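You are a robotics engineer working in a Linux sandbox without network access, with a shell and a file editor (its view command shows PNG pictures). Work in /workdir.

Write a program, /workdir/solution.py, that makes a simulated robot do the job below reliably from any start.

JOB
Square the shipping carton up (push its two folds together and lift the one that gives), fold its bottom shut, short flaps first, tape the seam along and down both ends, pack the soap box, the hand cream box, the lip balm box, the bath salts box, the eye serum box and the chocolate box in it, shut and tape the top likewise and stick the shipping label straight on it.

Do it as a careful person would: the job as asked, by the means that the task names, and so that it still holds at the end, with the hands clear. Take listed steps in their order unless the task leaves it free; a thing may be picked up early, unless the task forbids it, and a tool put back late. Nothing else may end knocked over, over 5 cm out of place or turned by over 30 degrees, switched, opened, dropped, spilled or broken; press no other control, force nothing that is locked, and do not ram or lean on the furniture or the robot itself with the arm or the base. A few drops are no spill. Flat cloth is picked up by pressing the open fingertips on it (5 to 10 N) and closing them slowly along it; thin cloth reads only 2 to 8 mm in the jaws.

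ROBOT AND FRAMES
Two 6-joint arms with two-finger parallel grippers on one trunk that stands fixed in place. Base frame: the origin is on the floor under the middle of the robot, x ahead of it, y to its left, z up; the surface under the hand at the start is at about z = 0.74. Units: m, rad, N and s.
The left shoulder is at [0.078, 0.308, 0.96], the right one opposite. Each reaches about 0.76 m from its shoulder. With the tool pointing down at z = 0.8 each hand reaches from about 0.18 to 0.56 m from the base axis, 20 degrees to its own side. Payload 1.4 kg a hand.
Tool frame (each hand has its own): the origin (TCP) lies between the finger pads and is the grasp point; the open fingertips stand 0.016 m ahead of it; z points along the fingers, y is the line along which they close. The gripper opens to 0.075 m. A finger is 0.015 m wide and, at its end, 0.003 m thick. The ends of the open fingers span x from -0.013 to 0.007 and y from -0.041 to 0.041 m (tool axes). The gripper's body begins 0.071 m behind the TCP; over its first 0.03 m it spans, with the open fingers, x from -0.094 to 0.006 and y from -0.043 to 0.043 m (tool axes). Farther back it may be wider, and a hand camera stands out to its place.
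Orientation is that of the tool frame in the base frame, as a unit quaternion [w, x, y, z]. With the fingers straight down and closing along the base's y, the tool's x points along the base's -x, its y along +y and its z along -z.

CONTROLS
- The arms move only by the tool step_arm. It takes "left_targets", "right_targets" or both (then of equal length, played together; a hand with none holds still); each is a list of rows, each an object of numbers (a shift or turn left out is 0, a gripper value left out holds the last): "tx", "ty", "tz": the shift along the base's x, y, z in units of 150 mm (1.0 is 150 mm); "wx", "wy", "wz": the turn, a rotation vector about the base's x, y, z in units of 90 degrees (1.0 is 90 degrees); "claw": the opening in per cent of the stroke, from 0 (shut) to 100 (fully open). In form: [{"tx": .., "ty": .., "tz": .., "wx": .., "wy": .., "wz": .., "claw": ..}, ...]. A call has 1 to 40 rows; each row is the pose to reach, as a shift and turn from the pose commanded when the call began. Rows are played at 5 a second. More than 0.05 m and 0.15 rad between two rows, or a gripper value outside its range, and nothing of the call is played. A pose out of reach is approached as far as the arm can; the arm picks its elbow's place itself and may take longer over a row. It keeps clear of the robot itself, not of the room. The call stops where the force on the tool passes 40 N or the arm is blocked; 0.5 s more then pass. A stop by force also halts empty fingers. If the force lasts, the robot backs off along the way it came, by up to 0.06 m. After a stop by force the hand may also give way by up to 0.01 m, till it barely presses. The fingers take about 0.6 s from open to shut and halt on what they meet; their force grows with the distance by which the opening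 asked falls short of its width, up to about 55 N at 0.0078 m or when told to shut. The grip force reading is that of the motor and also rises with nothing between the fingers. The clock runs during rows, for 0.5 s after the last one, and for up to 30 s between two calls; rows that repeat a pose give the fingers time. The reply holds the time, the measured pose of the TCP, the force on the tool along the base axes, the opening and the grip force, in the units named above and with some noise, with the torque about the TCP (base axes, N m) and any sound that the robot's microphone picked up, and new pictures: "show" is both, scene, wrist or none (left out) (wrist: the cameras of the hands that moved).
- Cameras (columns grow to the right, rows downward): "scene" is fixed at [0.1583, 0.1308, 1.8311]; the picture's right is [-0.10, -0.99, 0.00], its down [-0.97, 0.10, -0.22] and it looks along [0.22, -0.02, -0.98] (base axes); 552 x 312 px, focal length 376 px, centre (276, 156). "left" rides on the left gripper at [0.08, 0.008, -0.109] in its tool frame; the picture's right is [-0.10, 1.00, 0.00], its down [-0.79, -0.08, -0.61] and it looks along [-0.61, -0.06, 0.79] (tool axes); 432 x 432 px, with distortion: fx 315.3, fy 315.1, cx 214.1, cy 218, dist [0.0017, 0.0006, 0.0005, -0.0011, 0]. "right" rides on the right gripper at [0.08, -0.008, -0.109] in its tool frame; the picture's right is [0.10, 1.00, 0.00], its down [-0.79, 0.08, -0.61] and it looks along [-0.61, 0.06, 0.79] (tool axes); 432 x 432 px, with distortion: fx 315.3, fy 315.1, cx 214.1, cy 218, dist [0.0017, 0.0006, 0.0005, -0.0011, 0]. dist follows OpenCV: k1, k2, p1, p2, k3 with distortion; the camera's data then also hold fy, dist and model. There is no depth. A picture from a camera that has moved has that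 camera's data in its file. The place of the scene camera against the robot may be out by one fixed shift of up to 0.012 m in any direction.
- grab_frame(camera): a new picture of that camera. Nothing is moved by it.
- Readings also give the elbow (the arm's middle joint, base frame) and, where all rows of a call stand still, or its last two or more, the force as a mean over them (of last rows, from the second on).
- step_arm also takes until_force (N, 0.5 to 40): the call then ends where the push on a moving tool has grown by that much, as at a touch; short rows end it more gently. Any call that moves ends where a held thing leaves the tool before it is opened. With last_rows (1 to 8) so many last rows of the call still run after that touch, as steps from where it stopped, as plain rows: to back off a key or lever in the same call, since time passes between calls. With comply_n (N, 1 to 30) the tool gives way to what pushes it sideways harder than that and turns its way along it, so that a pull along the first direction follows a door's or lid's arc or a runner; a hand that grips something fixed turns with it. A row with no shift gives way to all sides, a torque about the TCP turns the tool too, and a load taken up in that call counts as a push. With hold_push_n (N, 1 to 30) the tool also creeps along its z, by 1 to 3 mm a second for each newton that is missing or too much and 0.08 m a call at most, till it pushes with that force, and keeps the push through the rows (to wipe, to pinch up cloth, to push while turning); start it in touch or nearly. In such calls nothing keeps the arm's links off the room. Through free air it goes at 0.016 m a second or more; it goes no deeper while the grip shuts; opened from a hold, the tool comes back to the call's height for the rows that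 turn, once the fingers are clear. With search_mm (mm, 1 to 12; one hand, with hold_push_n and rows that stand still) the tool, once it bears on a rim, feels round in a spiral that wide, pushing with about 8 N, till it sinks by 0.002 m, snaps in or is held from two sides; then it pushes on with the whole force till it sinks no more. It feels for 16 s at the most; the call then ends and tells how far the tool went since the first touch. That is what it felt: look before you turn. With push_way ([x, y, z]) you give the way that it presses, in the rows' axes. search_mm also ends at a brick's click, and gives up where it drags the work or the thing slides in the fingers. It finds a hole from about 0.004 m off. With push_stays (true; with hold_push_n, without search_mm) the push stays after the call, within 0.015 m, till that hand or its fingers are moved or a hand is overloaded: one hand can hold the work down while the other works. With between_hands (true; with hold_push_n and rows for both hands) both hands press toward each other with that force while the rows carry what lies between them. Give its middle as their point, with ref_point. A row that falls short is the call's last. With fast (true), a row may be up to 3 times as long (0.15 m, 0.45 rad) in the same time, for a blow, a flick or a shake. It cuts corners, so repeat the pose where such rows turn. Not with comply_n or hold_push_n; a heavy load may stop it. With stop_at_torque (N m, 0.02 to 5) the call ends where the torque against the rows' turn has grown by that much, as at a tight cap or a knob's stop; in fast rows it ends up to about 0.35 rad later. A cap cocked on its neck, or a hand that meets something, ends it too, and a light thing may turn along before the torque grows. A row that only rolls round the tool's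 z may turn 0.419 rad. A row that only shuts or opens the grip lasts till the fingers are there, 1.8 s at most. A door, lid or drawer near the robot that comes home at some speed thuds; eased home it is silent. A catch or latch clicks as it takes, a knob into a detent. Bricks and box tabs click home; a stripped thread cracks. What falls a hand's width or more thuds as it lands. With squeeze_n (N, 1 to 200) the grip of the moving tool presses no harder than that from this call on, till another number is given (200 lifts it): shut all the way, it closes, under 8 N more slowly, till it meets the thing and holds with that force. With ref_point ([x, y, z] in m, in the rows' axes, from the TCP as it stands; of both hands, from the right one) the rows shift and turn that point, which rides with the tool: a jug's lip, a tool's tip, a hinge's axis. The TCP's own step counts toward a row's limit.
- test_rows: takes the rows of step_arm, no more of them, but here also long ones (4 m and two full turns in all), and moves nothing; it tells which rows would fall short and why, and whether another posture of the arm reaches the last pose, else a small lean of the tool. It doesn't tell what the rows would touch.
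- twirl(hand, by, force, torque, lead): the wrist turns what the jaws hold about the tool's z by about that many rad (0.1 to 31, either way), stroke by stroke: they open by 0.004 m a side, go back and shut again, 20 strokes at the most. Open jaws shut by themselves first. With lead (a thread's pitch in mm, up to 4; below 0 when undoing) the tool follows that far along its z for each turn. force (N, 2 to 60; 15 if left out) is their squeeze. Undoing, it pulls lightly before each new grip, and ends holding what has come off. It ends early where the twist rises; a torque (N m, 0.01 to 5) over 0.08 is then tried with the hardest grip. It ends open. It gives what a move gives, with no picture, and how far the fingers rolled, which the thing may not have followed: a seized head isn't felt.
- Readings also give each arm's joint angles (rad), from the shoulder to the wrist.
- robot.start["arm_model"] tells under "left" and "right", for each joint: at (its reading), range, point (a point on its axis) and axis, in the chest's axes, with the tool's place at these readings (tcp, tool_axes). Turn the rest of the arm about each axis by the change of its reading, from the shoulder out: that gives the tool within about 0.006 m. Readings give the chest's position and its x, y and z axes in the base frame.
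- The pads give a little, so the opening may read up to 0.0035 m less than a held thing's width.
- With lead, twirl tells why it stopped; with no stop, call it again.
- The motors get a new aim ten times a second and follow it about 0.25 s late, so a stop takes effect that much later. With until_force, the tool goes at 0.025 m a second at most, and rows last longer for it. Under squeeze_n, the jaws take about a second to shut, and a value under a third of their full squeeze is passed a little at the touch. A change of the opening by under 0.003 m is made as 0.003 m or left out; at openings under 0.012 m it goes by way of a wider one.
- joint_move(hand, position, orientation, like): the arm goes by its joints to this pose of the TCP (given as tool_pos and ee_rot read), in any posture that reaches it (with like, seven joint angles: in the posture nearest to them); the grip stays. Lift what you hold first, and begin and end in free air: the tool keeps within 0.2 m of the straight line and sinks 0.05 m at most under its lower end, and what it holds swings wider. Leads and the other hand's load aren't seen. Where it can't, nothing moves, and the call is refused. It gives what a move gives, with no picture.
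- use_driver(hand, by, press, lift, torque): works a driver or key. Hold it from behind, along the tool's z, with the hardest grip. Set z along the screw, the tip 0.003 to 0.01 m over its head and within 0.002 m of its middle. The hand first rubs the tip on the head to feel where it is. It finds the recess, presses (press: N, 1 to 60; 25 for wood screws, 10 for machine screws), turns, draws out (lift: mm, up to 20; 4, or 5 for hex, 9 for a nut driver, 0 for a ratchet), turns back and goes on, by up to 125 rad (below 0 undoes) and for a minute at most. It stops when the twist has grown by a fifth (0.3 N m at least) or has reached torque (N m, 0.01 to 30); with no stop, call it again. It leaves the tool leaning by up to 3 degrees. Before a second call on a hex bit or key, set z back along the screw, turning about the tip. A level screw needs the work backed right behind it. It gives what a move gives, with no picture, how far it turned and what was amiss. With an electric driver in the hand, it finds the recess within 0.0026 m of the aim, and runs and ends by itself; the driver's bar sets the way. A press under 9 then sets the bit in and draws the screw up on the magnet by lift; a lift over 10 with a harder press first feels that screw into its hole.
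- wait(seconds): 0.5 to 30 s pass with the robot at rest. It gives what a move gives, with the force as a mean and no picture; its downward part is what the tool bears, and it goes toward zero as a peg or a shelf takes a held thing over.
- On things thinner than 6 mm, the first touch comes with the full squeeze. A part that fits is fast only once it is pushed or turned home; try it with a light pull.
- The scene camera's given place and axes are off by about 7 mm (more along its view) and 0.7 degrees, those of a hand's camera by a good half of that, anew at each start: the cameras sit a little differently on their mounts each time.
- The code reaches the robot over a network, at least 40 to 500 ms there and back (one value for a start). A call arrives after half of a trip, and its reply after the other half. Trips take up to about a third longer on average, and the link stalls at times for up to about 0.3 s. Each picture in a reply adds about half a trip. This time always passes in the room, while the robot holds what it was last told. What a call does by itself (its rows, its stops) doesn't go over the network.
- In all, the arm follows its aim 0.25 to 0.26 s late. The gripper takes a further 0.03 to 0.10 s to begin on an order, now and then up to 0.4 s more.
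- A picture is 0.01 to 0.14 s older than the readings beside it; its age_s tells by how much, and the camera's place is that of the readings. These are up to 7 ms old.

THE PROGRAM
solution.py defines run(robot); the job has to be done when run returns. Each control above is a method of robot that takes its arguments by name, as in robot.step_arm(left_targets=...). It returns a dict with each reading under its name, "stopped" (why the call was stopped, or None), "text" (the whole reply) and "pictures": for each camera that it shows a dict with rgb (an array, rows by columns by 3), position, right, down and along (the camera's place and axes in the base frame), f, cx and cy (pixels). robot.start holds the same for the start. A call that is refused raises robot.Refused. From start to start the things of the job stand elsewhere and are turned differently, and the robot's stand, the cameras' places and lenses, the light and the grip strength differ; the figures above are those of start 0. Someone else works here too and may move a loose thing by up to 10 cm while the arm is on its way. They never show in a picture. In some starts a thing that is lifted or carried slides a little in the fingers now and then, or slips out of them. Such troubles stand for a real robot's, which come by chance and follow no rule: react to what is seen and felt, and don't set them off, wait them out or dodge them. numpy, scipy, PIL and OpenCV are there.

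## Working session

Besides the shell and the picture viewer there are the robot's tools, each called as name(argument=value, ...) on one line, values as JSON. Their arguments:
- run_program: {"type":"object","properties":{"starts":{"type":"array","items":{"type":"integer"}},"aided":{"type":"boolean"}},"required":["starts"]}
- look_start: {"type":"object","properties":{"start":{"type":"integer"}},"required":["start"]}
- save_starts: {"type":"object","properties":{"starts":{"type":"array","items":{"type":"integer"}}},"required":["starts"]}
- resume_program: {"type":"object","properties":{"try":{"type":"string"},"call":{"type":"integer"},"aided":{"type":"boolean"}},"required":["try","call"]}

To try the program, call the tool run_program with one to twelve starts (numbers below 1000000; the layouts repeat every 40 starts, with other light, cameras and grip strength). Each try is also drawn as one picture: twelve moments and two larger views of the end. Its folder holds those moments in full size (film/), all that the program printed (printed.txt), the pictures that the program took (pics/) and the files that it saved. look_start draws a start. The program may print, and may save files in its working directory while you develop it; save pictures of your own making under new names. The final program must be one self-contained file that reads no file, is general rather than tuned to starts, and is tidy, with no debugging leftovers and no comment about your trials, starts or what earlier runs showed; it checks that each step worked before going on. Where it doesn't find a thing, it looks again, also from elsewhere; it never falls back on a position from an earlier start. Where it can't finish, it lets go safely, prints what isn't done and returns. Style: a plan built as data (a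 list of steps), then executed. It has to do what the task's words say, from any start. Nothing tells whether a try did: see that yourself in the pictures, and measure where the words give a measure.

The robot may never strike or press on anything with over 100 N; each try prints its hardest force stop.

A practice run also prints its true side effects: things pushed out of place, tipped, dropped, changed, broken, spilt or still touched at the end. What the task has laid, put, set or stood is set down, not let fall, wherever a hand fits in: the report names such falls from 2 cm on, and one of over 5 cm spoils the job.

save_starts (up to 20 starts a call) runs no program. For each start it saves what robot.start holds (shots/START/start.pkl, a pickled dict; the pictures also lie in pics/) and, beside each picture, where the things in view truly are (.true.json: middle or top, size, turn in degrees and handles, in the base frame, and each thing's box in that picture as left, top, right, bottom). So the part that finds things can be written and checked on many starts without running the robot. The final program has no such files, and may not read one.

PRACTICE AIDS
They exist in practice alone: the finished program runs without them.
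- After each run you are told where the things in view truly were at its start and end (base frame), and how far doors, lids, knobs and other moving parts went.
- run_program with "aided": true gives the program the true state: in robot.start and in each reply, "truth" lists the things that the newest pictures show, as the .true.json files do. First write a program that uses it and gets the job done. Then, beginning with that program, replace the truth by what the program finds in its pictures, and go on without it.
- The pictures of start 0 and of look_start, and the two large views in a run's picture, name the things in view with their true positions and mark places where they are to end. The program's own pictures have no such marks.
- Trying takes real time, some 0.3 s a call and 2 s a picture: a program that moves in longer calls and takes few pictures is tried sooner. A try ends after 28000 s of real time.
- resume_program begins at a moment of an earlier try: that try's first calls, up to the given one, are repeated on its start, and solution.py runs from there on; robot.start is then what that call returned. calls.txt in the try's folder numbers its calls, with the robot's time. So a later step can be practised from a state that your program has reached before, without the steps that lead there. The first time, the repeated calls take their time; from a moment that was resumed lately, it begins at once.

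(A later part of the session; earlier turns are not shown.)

```bash
cd /workdir; wc -l src/*; cat src/a_base.py src/b_rig.py
```

```text
  108 src/a_base.py
  304 src/b_rig.py
  230 src/c_vision.py
  168 src/d_things.py
  141 src/e_job.py
  260 src/f_fold.py
  195 src/g_tape.py
   50 src/h_turn.py
  165 src/i_pack.py
  123 src/j_label.py
   73 src/y_plan.py
   79 src/z_dev.py
 1896 total
"""Make up a shipping carton, pack it, tape it and label it, with two arms.

The arms' readings are off by some degrees, so the program first calibrates each arm
against the flat carton and then plans in true coordinates.  The joints are springs of
known stiffness: a force is exerted by commanding a pose beyond the one to stand at.
Things are found by fitting their known shapes to the hand cameras' pictures.

Lengths are in metres, forces in newtons, joint angles in radians, all other angles in degrees.
"""
import itertools
import math
from collections import Counter, namedtuple

import cv2
import numpy as np
from scipy.optimize import least_squares
from scipy.spatial.transform import Rotation

HANDS = ("left", "right")
SIDE = {"left": 1, "right": -1}
TABLE = 0.74


class Trouble(Exception):
    """A step did not go as it should."""


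# ---------------------------------------------------------------- geometry

def V(*values):
    return np.array(values, float)


def unit(v):
    return v / (np.linalg.norm(v) + 1e-12)


def cosd(angle):
    return math.cos(math.radians(angle))


def sind(angle):
    return math.sin(math.radians(angle))


def wrap(angle, period=360):
    return (angle + period / 2) % period - period / 2


def mix(a, b, share):
    return a + (b - a) * share


def ramp(x, zero, one):
    return np.clip((x - zero) / (one - zero), 0, 1)


def rotation(vector):
    return cv2.Rodrigues(np.array(vector, float))[0]


def rotation_vector(R):
    return Rotation.from_matrix(R).as_rotvec()


def Rx(angle):
    return rotation((math.radians(angle), 0, 0))


def Ry(angle):
    return rotation((0, math.radians(angle), 0))


def Rz(angle):
    return rotation((0, 0, math.radians(angle)))


def frame(z, y):
    """Axes with this z, and with y as near to the given one as can be."""
    z = unit(z)
    y = unit(y - z * (y @ z))
    return np.stack([np.cross(y, z), y, z], 1)


ZERO, UP = V(0, 0, 0), V(0, 0, 1)
DOWN = Ry(180)


class Place(namedtuple("Place", "x y yaw raised", defaults=[0.0])):
    """Where a thing stands; called with a point in the thing's own axes, it gives that point."""

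    def __call__(self, x=0.0, y=0.0, z=0.0):
        return self.carry(V(x, y, z))

    @property
    def axes(self):
        return Rz(self.yaw)

    def carry(self, points):
        return points @ self.axes.T + V(self.x, self.y, self.raised)

    def towards(self, other, share):
        return Place(*mix(V(*self), V(*other), share))

    def distance(self, other):
        return math.hypot(self.x - other.x, self.y - other.y)


# ---------------------------------------------------------------- the arms

SHOULDER_OUT, UPPER_ARM, FOREARM, ELBOW_ZERO = 0.02, 0.264, 0.2523, -0.240
WRIST, TOOL_AHEAD, TOOL_ASIDE = 0.074, 0.1664, 0.044
LOWEST = V(-2.571, -1.524, 0.5, -1.524, 0.047, -2.047)
HIGHEST = V(3.007, 2.047, 3.042, 1.524, 3.095, 2.047)
STIFFNESS = V(80, 80, 80, 10, 10, 10)
TIP = V(0, 0, 0.016)
STROKE = 0.075
CAMERA_EDGE = np.array([(0.1, y, z) for y in (-0.02, 0.02) for z in (-0.1, -0.135)])
HOME = V(0.55, -0.55, 1.85, 1.5, 1.57, 0)
AHEAD = V(0, 0.15, 1.8, 1.19, 1.57, 0)
# How far the joint zeros, the base (shift, turn) and the camera (shift, turn) may be off.
ERROR_SPREAD = np.repeat([0.014, 0.05, 0.015, 0.006, 0.005, 0.006], 3)


class Aim(namedtuple("Aim", "position R ref wrench claw")):
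    """A pose of the TCP, the tool point that matters, the wrench to exert, and the opening."""

    @property
    def point(self):
        return self.position + self.R @ self.ref

    def shifted(self, by):
        return self._replace(position=self.position + by)

    def towards(self, other, share):
        R = rotation(rotation_vector(other.R @ self.R.T) * share) @ self.R
        point = mix(self.position + self.R @ other.ref, other.point, share)
        return other._replace(position=point - R @ other.ref, R=R, wrench=mix(self.wrench, other.wrench, share))


def aim(point, R, force=ZERO, ref=TIP, claw=None):
    """The tool point ref stands at this point and pushes with this force."""
    return Aim(point - R @ ref, R, ref, np.r_[force, np.cross(R @ ref, force)], claw)


def clear_of_shelf(target):
    """The same aim, pitched back as far as the camera needs to miss the shelf that carries the arms."""
    point, R = target.point, target.R
    for _ in range(40):
        corners = point + (CAMERA_EDGE - target.ref) @ R.T
        if not ((corners[:, 0] < 0.19) & (corners[:, 2] < 0.905)).any():
            break
        R = Ry(1) @ R
    return target._replace(position=point - R @ target.ref, R=R)


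class Arm:
    """One arm's geometry, and how far its readings are off."""

    def __init__(self, name):
        self.name, self.side = name, SIDE[name]
        self.base = V(0.06, 0.3 * self.side, 0.9602)
        self.error = np.zeros(len(ERROR_SPREAD))
        self.camera = V(0.08, 0.008 * self.side, -0.109)
        self.sight = unit(V(-0.33, 0, 0.94))
        self.shade = None

    def chain(self, q):
        """The pose that these readings claim, and each joint's axis with a point on it."""
        heading, bend, roll = -self.side * q[0], self.side * (q[4] - math.pi / 2), -self.side * q[5]
        out = V(math.cos(heading), math.sin(heading), 0)
        across = V(-out[1], out[0], 0)

        def link(angle):
            return math.sin(angle) * out + math.cos(angle) * UP

        shoulder = self.base + SHOULDER_OUT * out
        elbow = shoulder + UPPER_ARM * link(q[1])
        wrist = elbow + FOREARM * link(q[1] + q[2] + ELBOW_ZERO)
        pitch = q[1] + q[2] + q[3]
        hand = wrist + WRIST * link(pitch)
        x0 = link(pitch + math.pi / 2)
        z = math.cos(bend) * link(pitch) + math.sin(bend) * across
        y0 = math.cos(bend) * across - math.sin(bend) * link(pitch)
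        x, y = math.cos(roll) * x0 + math.sin(roll) * y0, math.cos(roll) * y0 - math.sin(roll) * x0
        axes = [-self.side * UP, across, across, across, -self.side * x0, -self.side * z]
        points = [self.base, shoulder, elbow, wrist, hand, hand]
        return hand + TOOL_AHEAD * z + TOOL_ASIDE * x, np.array([x, y, z]).T, np.array(axes), np.array(points)

    def jacobian(self, q, ref=ZERO):
        p, R, axes, points = self.chain(q + self.error[:6])
        return np.vstack([np.cross(axes, p + R @ ref - points).T, axes.T])

    def pose(self, q, error=None):
        """Where the tool truly is at these readings."""
        error = self.error if error is None else error
        p, R = self.chain(q + error[:6])[:2]
        turn = rotation(error[9:12])
        return self.base + error[6:9] + turn @ (p - self.base), turn @ R

    def joints(self, p, R):
        """The readings at which the tool truly has this pose, whatever the joints' limits."""
        turn = rotation(self.error[9:12]).T
        R = turn @ R
        x, z = R[:, 0], R[:, 2]
        hand = turn @ (p - self.base - self.error[6:9]) - TOOL_AHEAD * z - TOOL_ASIDE * x
        heading = math.atan2(hand[1], hand[0])
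        out = V(math.cos(heading), math.sin(heading), 0)
        bend = math.asin(np.clip(z @ V(-out[1], out[0], 0), -1, 1))
        pitch = (math.atan2(z @ out, z[2]) + 1.14) % (2 * math.pi) - 1.14
        x0 = math.cos(pitch) * out - math.sin(pitch) * UP
        roll = math.atan2(x @ np.cross(z, x0), x @ x0)
        r, h = hand @ out - SHOULDER_OUT - WRIST * math.sin(pitch), hand[2] - WRIST * math.cos(pitch)
        elbow = math.acos(np.clip((r * r + h * h - UPPER_ARM ** 2 - FOREARM ** 2) / (2 * UPPER_ARM * FOREARM), -1, 1))
        q1 = math.atan2(r, h) - math.atan2(FOREARM * math.sin(elbow), UPPER_ARM + FOREARM * math.cos(elbow))
        q2 = elbow - ELBOW_ZERO
        return V(-self.side * heading, q1, q2, pitch - q1 - q2, math.pi / 2 + self.side * bend,
                 -self.side * roll) - self.error[:6]

    def margin(self, target):
        """How far the joints are from their limits at this aim."""
        q = self.joints(target.position, target.R)
        return min((q - LOWEST).min(), (HIGHEST - q).min())

    def solve(self, target):
        """Readings to stand at and to command.  Where a joint or the room runs out, the tool's lean gives way."""
        target = clear_of_shelf(target)
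        q = self.joints(target.position, target.R)
        spring = self.jacobian(np.clip(q, LOWEST, HIGHEST)).T @ target.wrench / STIFFNESS
        low, high = np.maximum(LOWEST, LOWEST - spring), np.minimum(HIGHEST, HIGHEST - spring)
        if ((q < low) | (q > high)).any():
            weights = V(1, 1, 1, 0.025, 0.025, 0.025)

            def misses(at):
                p, R = self.pose(at)
                return weights * np.r_[p + R @ target.ref - target.point, rotation_vector(R @ target.R.T)]

            q = least_squares(misses, np.clip(q, low + 0.001, high - 0.001), bounds=(low, high), ftol=1e-5, max_nfev=30,
                              jac=lambda at: weights[:, None] * self.jacobian(at, target.ref)).x
        return q, q + spring

    def gaze(self, eye, target, roll=0):
        """An aim with the camera near eye, the target in its clear view, and the wrist so rolled."""
        def misses(q):
            p, R = self.pose(q)
            camera = p + R @ self.camera
            return np.r_[camera - eye, unit(target - camera) - R @ self.sight, 0.05 * (q[5] - math.radians(roll))]

        first = V(-self.side * math.atan2(*(target - self.base)[1::-1]), 0, 1.6, 1.2, 1.57, math.radians(roll))
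        q = least_squares(misses, np.clip(first, LOWEST + 0.01, HIGHEST - 0.01), bounds=(LOWEST, HIGHEST), ftol=1e-4).x
        return aim(*self.pose(q), ref=ZERO, claw=STROKE)


class Rig:
    """The robot, moved in true coordinates."""

    def __init__(self, robot):
        self.robot, self.reading = robot, dict(robot.start)
        self.arms = {hand: Arm(hand) for hand in HANDS}
        self.aims, self.commanded = {}, {}
        self.heard, self.adrift = "", False
        for hand in HANDS:
            self.forget(hand)

    def take(self, reply):
        self.reading.update(reply)
        self.heard += " ".join(line for line in reply["text"].split("\n") if "heard" in line)
        return reply

    def read_pose(self, hand):
        w, x, y, z = self.reading[hand + "_ee_rot"]
        return V(*self.reading[hand + "_tool_pos"]), Rotation.from_quat([x, y, z, w]).as_matrix()

    def q(self, hand):
        return np.delete(self.reading[hand + "_joint angles"], 2)

    def pose(self, hand):
        return self.arms[hand].pose(self.q(hand))

    def point(self, hand, ref=TIP):
        p, R = self.pose(hand)
        return p + R @ ref

    def opening(self, hand):
        return self.reading[hand + "_opening"]

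    def forget(self, hand):
        """Take the hand to be commanded to where it is, as it is after a stop."""
        self.commanded[hand] = self.read_pose(hand)
        self.aims[hand] = aim(*self.pose(hand), ref=ZERO)

    def resume(self):
        """After a stop the commands are known only roughly: give them anew, once the hands are in free air."""
        for hand in HANDS:
            p, R = self.commanded[hand]
            x, y, z, w = Rotation.from_matrix(R).as_quat().tolist()
            self.take(self.robot.joint_move(hand=hand, position=p.tolist(), orientation=[w, x, y, z],
                                            like=list(self.reading[hand + "_joint angles"])))
        self.adrift = False

    def play(self, paths, **options):
        """Play one aim a row for each hand.  Returns why the robot stopped, if it did."""
        poses = {hand: [self.commanded[hand] + (self.aims[hand],)] for hand in paths}
        for targets in zip(*paths.values()):
            new = {hand: self.arms[hand].chain(self.arms[hand].solve(target)[1])[:2] + (target,)
                   for hand, target in zip(paths, targets)}
            legs = {hand: (poses[hand][-1], new[hand][0] - poses[hand][-1][0],
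                           rotation_vector(new[hand][1] @ poses[hand][-1][1].T)) for hand in paths}
            count = max(max(1, math.ceil(np.linalg.norm(shift) / 0.048), math.ceil(np.linalg.norm(turn) / 0.145))
                        for _, shift, turn in legs.values())
            for hand, ((p, R, _), shift, turn) in legs.items():
                poses[hand] += [(p + shift * k / count, rotation(turn * k / count) @ R, new[hand][2])
                                for k in range(1, count + 1)]
        for first, last in calls([sum(np.linalg.norm(pose[2].wrench) for pose in row) for row in zip(*poses.values())]):
            rows = {hand + "_targets": [self.row(hand, *pose) for pose in poses[hand][first:last + 1]] for hand in paths}
            reply = self.take(self.robot.step_arm(**rows, **options))
            if reply["stopped"] or "out of reach" in reply["text"]:
                self.adrift = True
                for hand in HANDS:
                    self.forget(hand)
                return reply["stopped"] or "out of reach"
            for hand in paths:
                p, R, target = poses[hand][last]
                self.commanded[hand], self.aims[hand] = (p, R), target._replace(claw=None)
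        return None

    def row(self, hand, p, R, target):
        p0, R0 = self.commanded[hand]
        values = np.r_[(p - p0) / 0.15, rotation_vector(R @ R0.T) / (math.pi / 2)]
        row = dict(zip(("tx", "ty", "tz", "wx", "wy", "wz"), map(float, values)))
        if target.claw is not None:
            row["claw"] = float(np.clip(100 * target.claw / STROKE, 0, 100))
        return row

    def move(self, *stages, step=0.012, may_stop=False, **options):
        """Take the hands in straight lines through stages: dicts of an aim for each hand.

        A stage may set its own "step" (metres a row) and "hold" (rows to stay there).
        """
        hands = [hand for hand in HANDS if any(hand in stage for stage in stages)]
        now, paths = dict(self.aims), {hand: [] for hand in hands}
        for stage in stages:
            goal = {hand: stage.get(hand, now[hand]) for hand in hands}
            count = max(rows_between(now[hand], goal[hand], stage.get("step", step)) for hand in hands)
            for hand in hands:
                paths[hand] += [now[hand].towards(goal[hand], k / count) for k in range(1, count + 1)]
                paths[hand] += [goal[hand]] * stage.get("hold", 0)
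            now.update(goal)
        stopped = self.play(paths, **options)
        if stopped and not may_stop:
            raise Trouble(f"the move was stopped: {stopped}")
        return stopped

    def go(self, hand, *targets, **options):
        return self.move(*({hand: target} for target in targets), **options)

    def swing(self, **goals):
        """Take the hands through free air by turning their joints evenly."""
        ends = {hand: [self.arms[hand].solve(target)[0] for target in (self.aims[hand], goal)]
                for hand, goal in goals.items()}
        count = max(1 + int(np.abs(last - first).max() / 0.09) for first, last in ends.values())
        paths = {}
        for hand, goal in goals.items():
            paths[hand] = []
            for share in np.arange(1, count) / count:
                p, R = self.arms[hand].pose(mix(*ends[hand], share))
                paths[hand].append(self.aims[hand].towards(goal, share)._replace(position=p, R=R))
            paths[hand].append(goal)
        stopped = self.play(paths)
        if stopped:
            raise Trouble(f"the move was stopped: {stopped}")
        if self.adrift:
            self.resume()

    def grip(self, hand, opening, **options):
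        self.move({hand: self.aims[hand]._replace(claw=opening), "hold": 2}, **options)

    def settle(self, **targets):
        """Correct the commands by what the hands trail, so that they stand at these aims, unless something holds them off."""
        for _ in range(2):
            misses = {hand: target.point - self.point(hand, target.ref) for hand, target in targets.items()}
            if 0.0015 < max(map(np.linalg.norm, misses.values())) < 0.01:
                self.move({hand: self.aims[hand].shifted(miss) for hand, miss in misses.items()})

    def wait(self, seconds):
        self.take(self.robot.wait(seconds=seconds))

    def home(self, hand):
        return aim(*self.arms[hand].pose(HOME), ref=ZERO, claw=STROKE)

    def view(self, hand):
        picture = self.take(self.robot.grab_frame(camera=hand))["pictures"][hand]
        return View(picture, self.arms[hand], self.q(hand), self.read_pose(hand))


def calls(loads):
    """First and last row of each call.  A call that ends under a heavy load counts as blocked, so cut at light ones."""
    first = 1
    while first < len(loads):
        last = len(loads) - 1
        if last - first >= 40:
            last = min(range(first + 39, first + 9, -1), key=lambda row: max(loads[row], 8))
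        yield first, last
        first = last + 1


def rows_between(a, b, step):
    way = np.linalg.norm(b.point - a.position - a.R @ b.ref)
    turn = np.linalg.norm(rotation_vector(b.R @ a.R.T))
    return max(1, math.ceil(way / step), math.ceil(turn / 0.12), math.ceil(np.linalg.norm((b.wrench - a.wrench)[:3]) / 4))
```

```bash
cd /workdir; cat src/e_job.py
```

```text
# ---------------------------------------------------------------- looking over the bench

# Camera places and wrist rolls that together tell an arm's errors apart; y is for the left arm.
CALIBRATION_VIEWS = [((0.30, 0.28, 1.08), 35), ((0.46, 0.35, 1.10), 100), ((0.45, 0.35, 1.03), -100),
                     ((0.24, 0.43, 1.08), -100), ((0.20, 0.21, 1.21), -100)]
# What to look at, how far behind it the camera stands, and the wrist's roll: together these show an arm's side of the table.
SURVEY = [(0.42, 0.38, 0.17, 0), (0.26, 0.36, 0.06, 0), (0.57, 0.36, 0.22, 0), (0.4, 0.21, 0.15, 0),
          (0.25, 0.52, 0.02, 90), (0.36, 0.54, 0.15, 0), (0.26, 0.21, 0.05, 0), (0.55, 0.54, 0.22, 0)]
BOX_REGION, GUN_REGION = (0.15, 0.78, -0.1, 0.68), (0.12, 0.72, -0.68, 0.05)


class Job:
    """The robot, and what is known of the things."""

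    def __init__(self, robot):
        self.rig = Rig(robot)
        self.flat = self.carton = self.label = self.gun = self.gun_home = self.parking = self.spot = self.bench = None
        self.boxes, self.held = {}, {}
        self.guesses = []
        self.bare = set()
        self.failures = 0

    @property
    def hinge(self):
        return self.carton.hinge if self.carton else HINGE_BOTTOM_UP

    @property
    def free_hands(self):
        return [hand for hand in HANDS if hand not in self.held]


class Grasp(namedtuple("Grasp", "axes at level")):
    """The tool's axes and TCP in a thing's own axes, and the height of their origin when it lies on the table."""

    def aim(self, point, axes, ref=ZERO, force=ZERO, weight=GUN_WEIGHT):
        """The thing has these axes, and its point ref stands at this point and pushes with this force."""
        target = aim(point, axes @ self.axes, force, self.axes.T @ (ref - self.at))
        return target._replace(wrench=target.wrench + weight * np.r_[UP, np.cross(axes @ (GUN_MIDDLE - self.at), UP)])

    def lying(self, place, up=0, weight=0):
        return self.aim(place(*self.at) + (self.level + up) * UP, place.axes, self.at, weight=weight)


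def look(rig, **gazes):
    """A picture from each hand, given its camera's place, what to look at, and the wrist's roll."""
    rig.swing(**{hand: rig.arms[hand].gaze(*gaze) for hand, gaze in gazes.items()})
    return [rig.view(hand) for hand in gazes]


def mirrored(hand, point):
    return V(point[0], SIDE[hand] * point[1], point[2])


def around(place, reach):
    return place.x - reach, place.x + reach, place.y - reach, place.y + reach


def found(fit, count, share=0.6):
    return fit.count >= count and fit.share >= share


def look_for_flat(job):
    rig = job.rig
    rig.swing(**{hand: rig.home(hand) for hand in HANDS})
    views = [rig.view(hand) for hand in HANDS]
    for y in (0.1, -0.15, None):
        fit = find_flat(views)
        if found(fit, 30, 0.12):
            job.flat = Place(fit.x[0], fit.x[1], wrap(fit.x[2], 180))
            return views
        if y is not None:
            views = look(rig, **{hand: (mirrored(hand, (0.28, 0.25, 1.15)), V(0.42, y, TABLE)) for hand in HANDS})
    raise Trouble("the flat carton is not to be seen")


def calibrate(job):
    views = look_for_flat(job)
    for stations in zip(CALIBRATION_VIEWS, CALIBRATION_VIEWS[::-1]):
        views += look(job.rig, **{hand: (mirrored(hand, eye), job.flat(z=TABLE), roll)
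                                  for hand, (eye, roll) in zip(HANDS, stations)})
    fit = fit_arms(views, job.flat)
    if not found(fit, 500, 0.85):
        raise Trouble("the views of the flat carton do not agree")
    job.flat = Place(*fit.x[:3])


def survey(job, hands):
    """Ever more views of the table from each of these hands."""
    views = {hand: [] for hand in hands}
    for x, y, back, roll in SURVEY:
        gazes = {hand: (mirrored(hand, (x - back, y, TABLE + 0.41)), mirrored(hand, (x, y, TABLE)), roll) for hand in hands}
        for hand, view in zip(hands, look(job.rig, **gazes)):
            views[hand].append(view)
        yield views


def take_stock(job):
    """Find the boxes, the tape gun and the label, and choose where to work."""
    for views in itertools.islice(survey(job, HANDS), 2, None):
        boxes = {box.name: find_box(views["left"], box, BOX_REGION) for box in BOXES}
        gun, label = find_gun(views["right"], GUN_REGION), find_label(views["right"], GUN_REGION)
        if all(found(fit, 40) for fit in (*boxes.values(), gun, label)):
            break
    else:
        raise Trouble("not all the things are to be seen")
    job.boxes = {name: Place(*fit.x[:2], wrap(fit.x[2], 180)) for name, fit in boxes.items()}
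    job.gun, job.label = Place(*gun.x), Place(*label.x)
    xs, ys, _, _ = np.transpose(list(job.boxes.values()))
    job.bench = max(xs.min(), 0.31), xs.max(), max(ys.max(), min(ys.mean() + 0.17, 0.5))
    nearest = min(place.y for place in job.boxes.values() if place.x < 0.55)
    job.spot = Place(0.412, np.clip(max(nearest - 0.245, job.gun.y + 0.29), 0.035, 0.095), 15)


def expect_flaps(job, flaps):
    """At the next look each flap may lean as flaps tells, or still about as it does."""
    leans = [[new, mix(was, new, 0.25)][:1 + (abs(new - was) > 20)] for was, new in zip(job.carton.flaps, flaps)]
    job.guesses = [job.carton._replace(flaps=guess) for guess in itertools.product(*leans)]


def sees_carton(job, views, far=False):
    """Find the carton in these views, in the likeliest of the states that it may be in."""
    fits = [(find_carton(views, guess, far), guess) for guess in job.guesses or [job.carton]]
    fit, guess = max(fits, key=lambda pair: pair[0].share + 0.05 * (pair is fits[0]))
    if not found(fit, 60 * min(len(views), 2), 0.7):
        return False
    job.carton = guess._replace(place=Place(*fit.x[:2], wrap(fit.x[2], 180)), skew=fit.x[3], flaps=tuple(fit.x[4:]))
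    job.guesses = []
    return True


def look_at_carton(job):
    """Find the carton anew, with the cameras of the hands that are free."""
    likeliest, views = (job.guesses or [job.carton])[0], []
    target = likeliest.place(z=likeliest.hinge - 0.04)
    for back, aside, height, roll in ((0.17, 0.21, 0.33, -60), (0.1, 0.26, 0.27, -35), (0.2, 0.28, 0.38, -50)):
        views += look(job.rig, **{hand: (target + mirrored(hand, (-back, aside, height)), target, roll) for hand in job.free_hands})
        if len(views) > 1 and (sees_carton(job, views) or sees_carton(job, views, far=True)):
            return views
    raise Trouble("the carton does not stand as it should")
```

```bash
cd /workdir; cat src/g_tape.py
```

```text
# ---------------------------------------------------------------- the tape gun

# The gun can be picked up where it lies only in the first grasp, and can tape only in the second.
FORWARD = Grasp(Ry(-10) @ DOWN, V(-0.072, -0.018, 0), GUN_LEVEL)
REVERSED = Grasp(Ry(-10) @ Rz(180) @ DOWN, V(-0.06, -0.018, 0), GUN_LEVEL)
GRIP_GIVE = 0.0008


def gun_axes(yaw, pitch):
    """The gun stands on edge and points along the seam, up by pitch."""
    return Rz(yaw) @ Rx(pitch) @ np.array([(0, 1, 0), (0, 0, -1), (-1, 0, 0)]).T


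def gun_ready(job):
    return REVERSED.aim(V(0.46, job.carton.place.y - 0.27, 0.95), gun_axes(10, -85), ROLLER)


def holds_gun(rig):
    return 0.016 < rig.opening("right") < 0.028


def parking_place(job):
    """Where the gun can lie so that both grasps reach it, clear of the label and the carton."""
    arm, walls = job.rig.arms["right"], block((-0.08, -0.115, 0), (0.08, 0.115, 0))
    rim = np.vstack([GUN_ROLL[:8], GUN_NOSE[::2], GUN_HANDLE[::2], [(-0.06, -0.06, 0), (-0.06, 0.024, 0)]])
    hand = np.vstack([rim, disc(-0.132, -0.018, 0.075, 0)])

    def merit(place):
        points = place.carry(rim)
        merits = [(points[:, 0].min() - 0.26) / 0.05, (0.6 - points[:, 0].max()) / 0.04,
                  arm.margin(REVERSED.lying(place)) / 0.2, arm.margin(FORWARD.lying(place)) / 0.3]
        if min(merits) > 0:
            merits += [gap(points, job.label.carry(FEEDER)) / 0.025, gap(place.carry(hand), job.spot.carry(walls)) / 0.04,
                       gap(place.carry(hand), job.carton.place.carry(walls)) / 0.025]
        return min(min(merits), 1) - place.distance(job.gun)

    best = Place(0.43, job.gun.y - 0.02, -50)
    for steps, counts in (((0.02, 0.02, 10), (5, 8, 4)), ((0.007, 0.007, 4), (2, 2, 2))):
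        best = max((Place(*(best[:3] + V(*steps) * k)) for k in itertools.product(*(range(-n, n + 1) for n in counts))), key=merit)
    return best


def look_at_gun(job):
    views, old = [], job.gun
    for back, aside, height in ((0.15, 0, 0.3), (0.2, -0.08, 0.36), (0.1, 0.05, 0.4)):
        target = old(-0.035, 0, GUN_LEVEL)
        views += look(job.rig, right=(target + V(-back, aside, height), target))
        fit = find_gun(views, (old.x - 0.25, old.x + 0.25, old.y - 0.25, min(old.y + 0.25, 0.1)))
        if found(fit, 50):
            job.gun = Place(*fit.x)
            return
    raise Trouble("the tape gun is not to be seen")


def pick_gun(job, grasp):
    rig = job.rig
    look_at_gun(job)
    target = grasp.lying(job.gun)
    rig.swing(right=backed(target, 0.13, 0.06))
    rig.move({"right": backed(target, 0.04), "step": 0.025}, {"right": target})
    rig.settle(right=target)
    rig.grip("right", 0)
    if not holds_gun(rig):
        rig.grip("right", 0.06)
        raise Trouble("the gun's handle is not between the fingers")
    job.grasp = grasp
    rig.go("right", *(grasp.lying(job.gun, up, GUN_WEIGHT) for up in (0.005, 0.04)))


def lay_gun(job, place):
    rig, grasp = job.rig, job.grasp
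    rig.move({"right": grasp.lying(place, 0.03, GUN_WEIGHT), "step": 0.025},
             {"right": grasp.lying(place, 0.002, GUN_WEIGHT)}, {"right": grasp.lying(place)}, step=0.006)
    rig.grip("right", 0.06)
    job.gun, job.grasp = place, None
    rig.go("right", backed(grasp.lying(place), 0.13), step=0.025)


def move_gun(job, place):
    """Carry the lying gun over to this place."""
    pick_gun(job, FORWARD)
    job.rig.go("right", *(FORWARD.lying(at, 0.1, GUN_WEIGHT) for at in (job.gun, place)), step=0.02)
    lay_gun(job, place)


def turn_gun(job):
    job.rig.swing(left=job.rig.home("left"))
    move_gun(job, parking_place(job))


def restore_gun(job):
    move_gun(job, job.gun_home)


def take_gun(job):
    pick_gun(job, REVERSED)
    job.rig.go("right", REVERSED.lying(job.gun, 0.26, GUN_WEIGHT), step=0.025)
    job.rig.swing(right=gun_ready(job))


def park_gun(job):
    job.rig.swing(right=gun_ready(job), left=job.rig.home("left"))
    job.rig.swing(right=REVERSED.lying(job.gun, 0.26, GUN_WEIGHT))
    lay_gun(job, job.gun)


def tape_end(job):
    """Lay a strip up the right end and along the seam, while the left fingers hold flaps and carton down."""
    rig, place, top = job.rig, job.carton.place, job.hinge + CARD_THICKNESS
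    wall, aside = -HALF_LENGTH - CARD_THICKNESS - ROLLER_RADIUS, 0

    def roller(y, z, pitch, along=0, down=0, **extra):
        point, force = place(aside, y + along * GRIP_GIVE, top + z), place.axes @ V(0, along, -down)
        return {"right": REVERSED.aim(point, gun_axes(place.yaw, pitch), ROLLER, force), **extra}

    def fingers(y, z, force=0, **extra):
        R = slant("left", place.yaw, 0, 35, -90)
        return {"left": aim(place(0, y, top + z), R, place.axes @ V(0, -force / 6, -force), claw=0.048), **extra}

    def heard(sound, *stages):
        rig.heard = ""
        rig.move(*stages)
        return sound in rig.heard

    rig.swing(**fingers(0.08, 0.075), **roller(wall - 0.05, 0.0, -55))
    rig.move(fingers(0.05, 0.05), fingers(0.05, 0.002, 12), fingers(0.05, 0.002, 24, step=0.02),
             roller(wall - 0.025, -0.058, -40, step=0.02))
    # Tape takes only near the seam's middle line: if none comes, make up for the arm's lag, then try to either side.
    for force, further in ((7, 0), (7.5, 0.009), (7.5, -0.018), (9, 0.009), (10, 0)):
        if heard("rip", roller(wall - 0.003, -0.056, -40), roller(wall, -0.055, -40, force),
                 roller(wall, -0.036, -40, force, step=0.008)):
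            break
        lag = (place(aside) - rig.point("right", rig.aims["right"].ref)) @ place.axes[:, 0]
        aside += lag if abs(lag) > 0.005 and not aside else further
        rig.move(roller(wall - 0.015, -0.04, -40), roller(wall - 0.015, -0.058, -40))
    else:
        raise Trouble("no tape came off the roll")
    rig.move(roller(wall, -0.008, -40, force, step=0.008), roller(wall, 0, -44, 1))
    aside /= 2
    rig.move(roller(wall, 0.024, -75), roller(-0.122, 0.033, -104), roller(-0.093, 0.028, -104, hold=1),
             roller(-0.09, 0.012, -104), roller(-0.088, 0.012, -104, 1, 8), roller(-0.045, 0.012, -102, 2, 8))
    if rig.point("right", rig.aims["right"].ref)[2] < top:
        rig.move(roller(wall - 0.03, -0.02, -90), step=0.03)
        raise Trouble("the roller did not get over the edge")
    rig.move(fingers(0.06, 0.002), fingers(0.12, 0.01, step=0.03), fingers(0.29, 0.06, step=0.03))
    if not heard("rip", roller(0.085, 0.012, -102, 2, 8, step=0.015), roller(0.1, 0.015, -95), roller(0.137, 0.014, -80, step=0.015)):
        raise Trouble("no tape was laid along the seam")
    cut = any(heard("snap", roller(0.139, z, pitch)) for z, pitch in ((-0.008, -75), (-0.018, -70), (-0.028, -65)))
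    rig.move(roller(0.148, 0.06, -85), roller(-0.1, 0.08, -90), step=0.03)
    rig.swing(right=gun_ready(job))
    if not cut:
        raise Trouble("the tape was not cut")
    job.carton = job.carton._replace(flaps=(90,) * 4)


def squeeze_and_slide(job, first, last, half):
    """Slide the carton from first to last between the left fingertip and the gun's butt, each half from its middle."""
    squeeze, friction = (6, 0) if job.hinge == HINGE_BOTTOM_UP else (10, 2)

    def pose(share, out=0, force=0, drag=0, up=0, **extra):
        place, ahead, z = first.towards(last, share), first.towards(last, share + 0.1), job.hinge - 0.025 + up
        left, right = (drag * unit(ahead(0, side * half) - place(0, side * half)) - side * force * place.axes[:, 1]
                       for side in (1, -1))
        R = slant("left", place.yaw * (0.6 if place.yaw > 0 else 0.3), 18, 48, 45)
        axes = Ry(-10 - 0.2 * place.yaw) @ Rz(0.25 * place.yaw - 90) @ Ry(-20)
        butt = place(0, -half - out - 0.006 * abs(sind(place.yaw)), z)
        return {"left": aim(place(0, half + out + 0.003, z), R, left, claw=0),
                "right": REVERSED.aim(butt, axes, BUTT, right), **extra}

    job.rig.swing(**pose(0, 0.055, up=0.07))
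    job.rig.move(pose(0, 0.03, step=0.02), pose(0, step=0.012), pose(0, 0, squeeze),
                 *(pose(k / 6, 0, squeeze, friction, step=0.015) for k in range(1, 7)),
                 pose(1), pose(1, 0.025), pose(1, 0.035, up=0.07), step=0.035)
    job.rig.swing(right=gun_ready(job))


def set_carton(job, turns):
    """Bring the carton to the spot, once it has made this many half turns in all; it is squeezed lengthwise and across by turns."""
    for count in range(7):
        place, due, onward = job.carton.place, job.turns < turns, job.spot._replace(yaw=48)
        x, y, yaw, _ = np.subtract(place, job.spot)
        if not due and -0.015 < x < 0.03 and abs(y) < 0.03 and -7 < yaw < 11:
            return
        if -58 - 2 * count < place.yaw < (32 if due else 60):
            goal = onward if due else job.spot
            squeeze_and_slide(job, place, goal, HALF_LENGTH + CARD_THICKNESS)
        else:
            goal = onward._replace(yaw=onward.yaw - 90)
            squeeze_and_slide(job, place._replace(yaw=wrap(place.yaw - 90, 180)), onward, HALF_WIDTH + CARD_THICKNESS)
        job.carton = job.carton._replace(place=goal)
        look_at_carton(job, hands=["left"])
        job.turns += due and place.yaw > 0 > job.carton.place.yaw
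    raise Trouble("the carton does not come to the spot")
```

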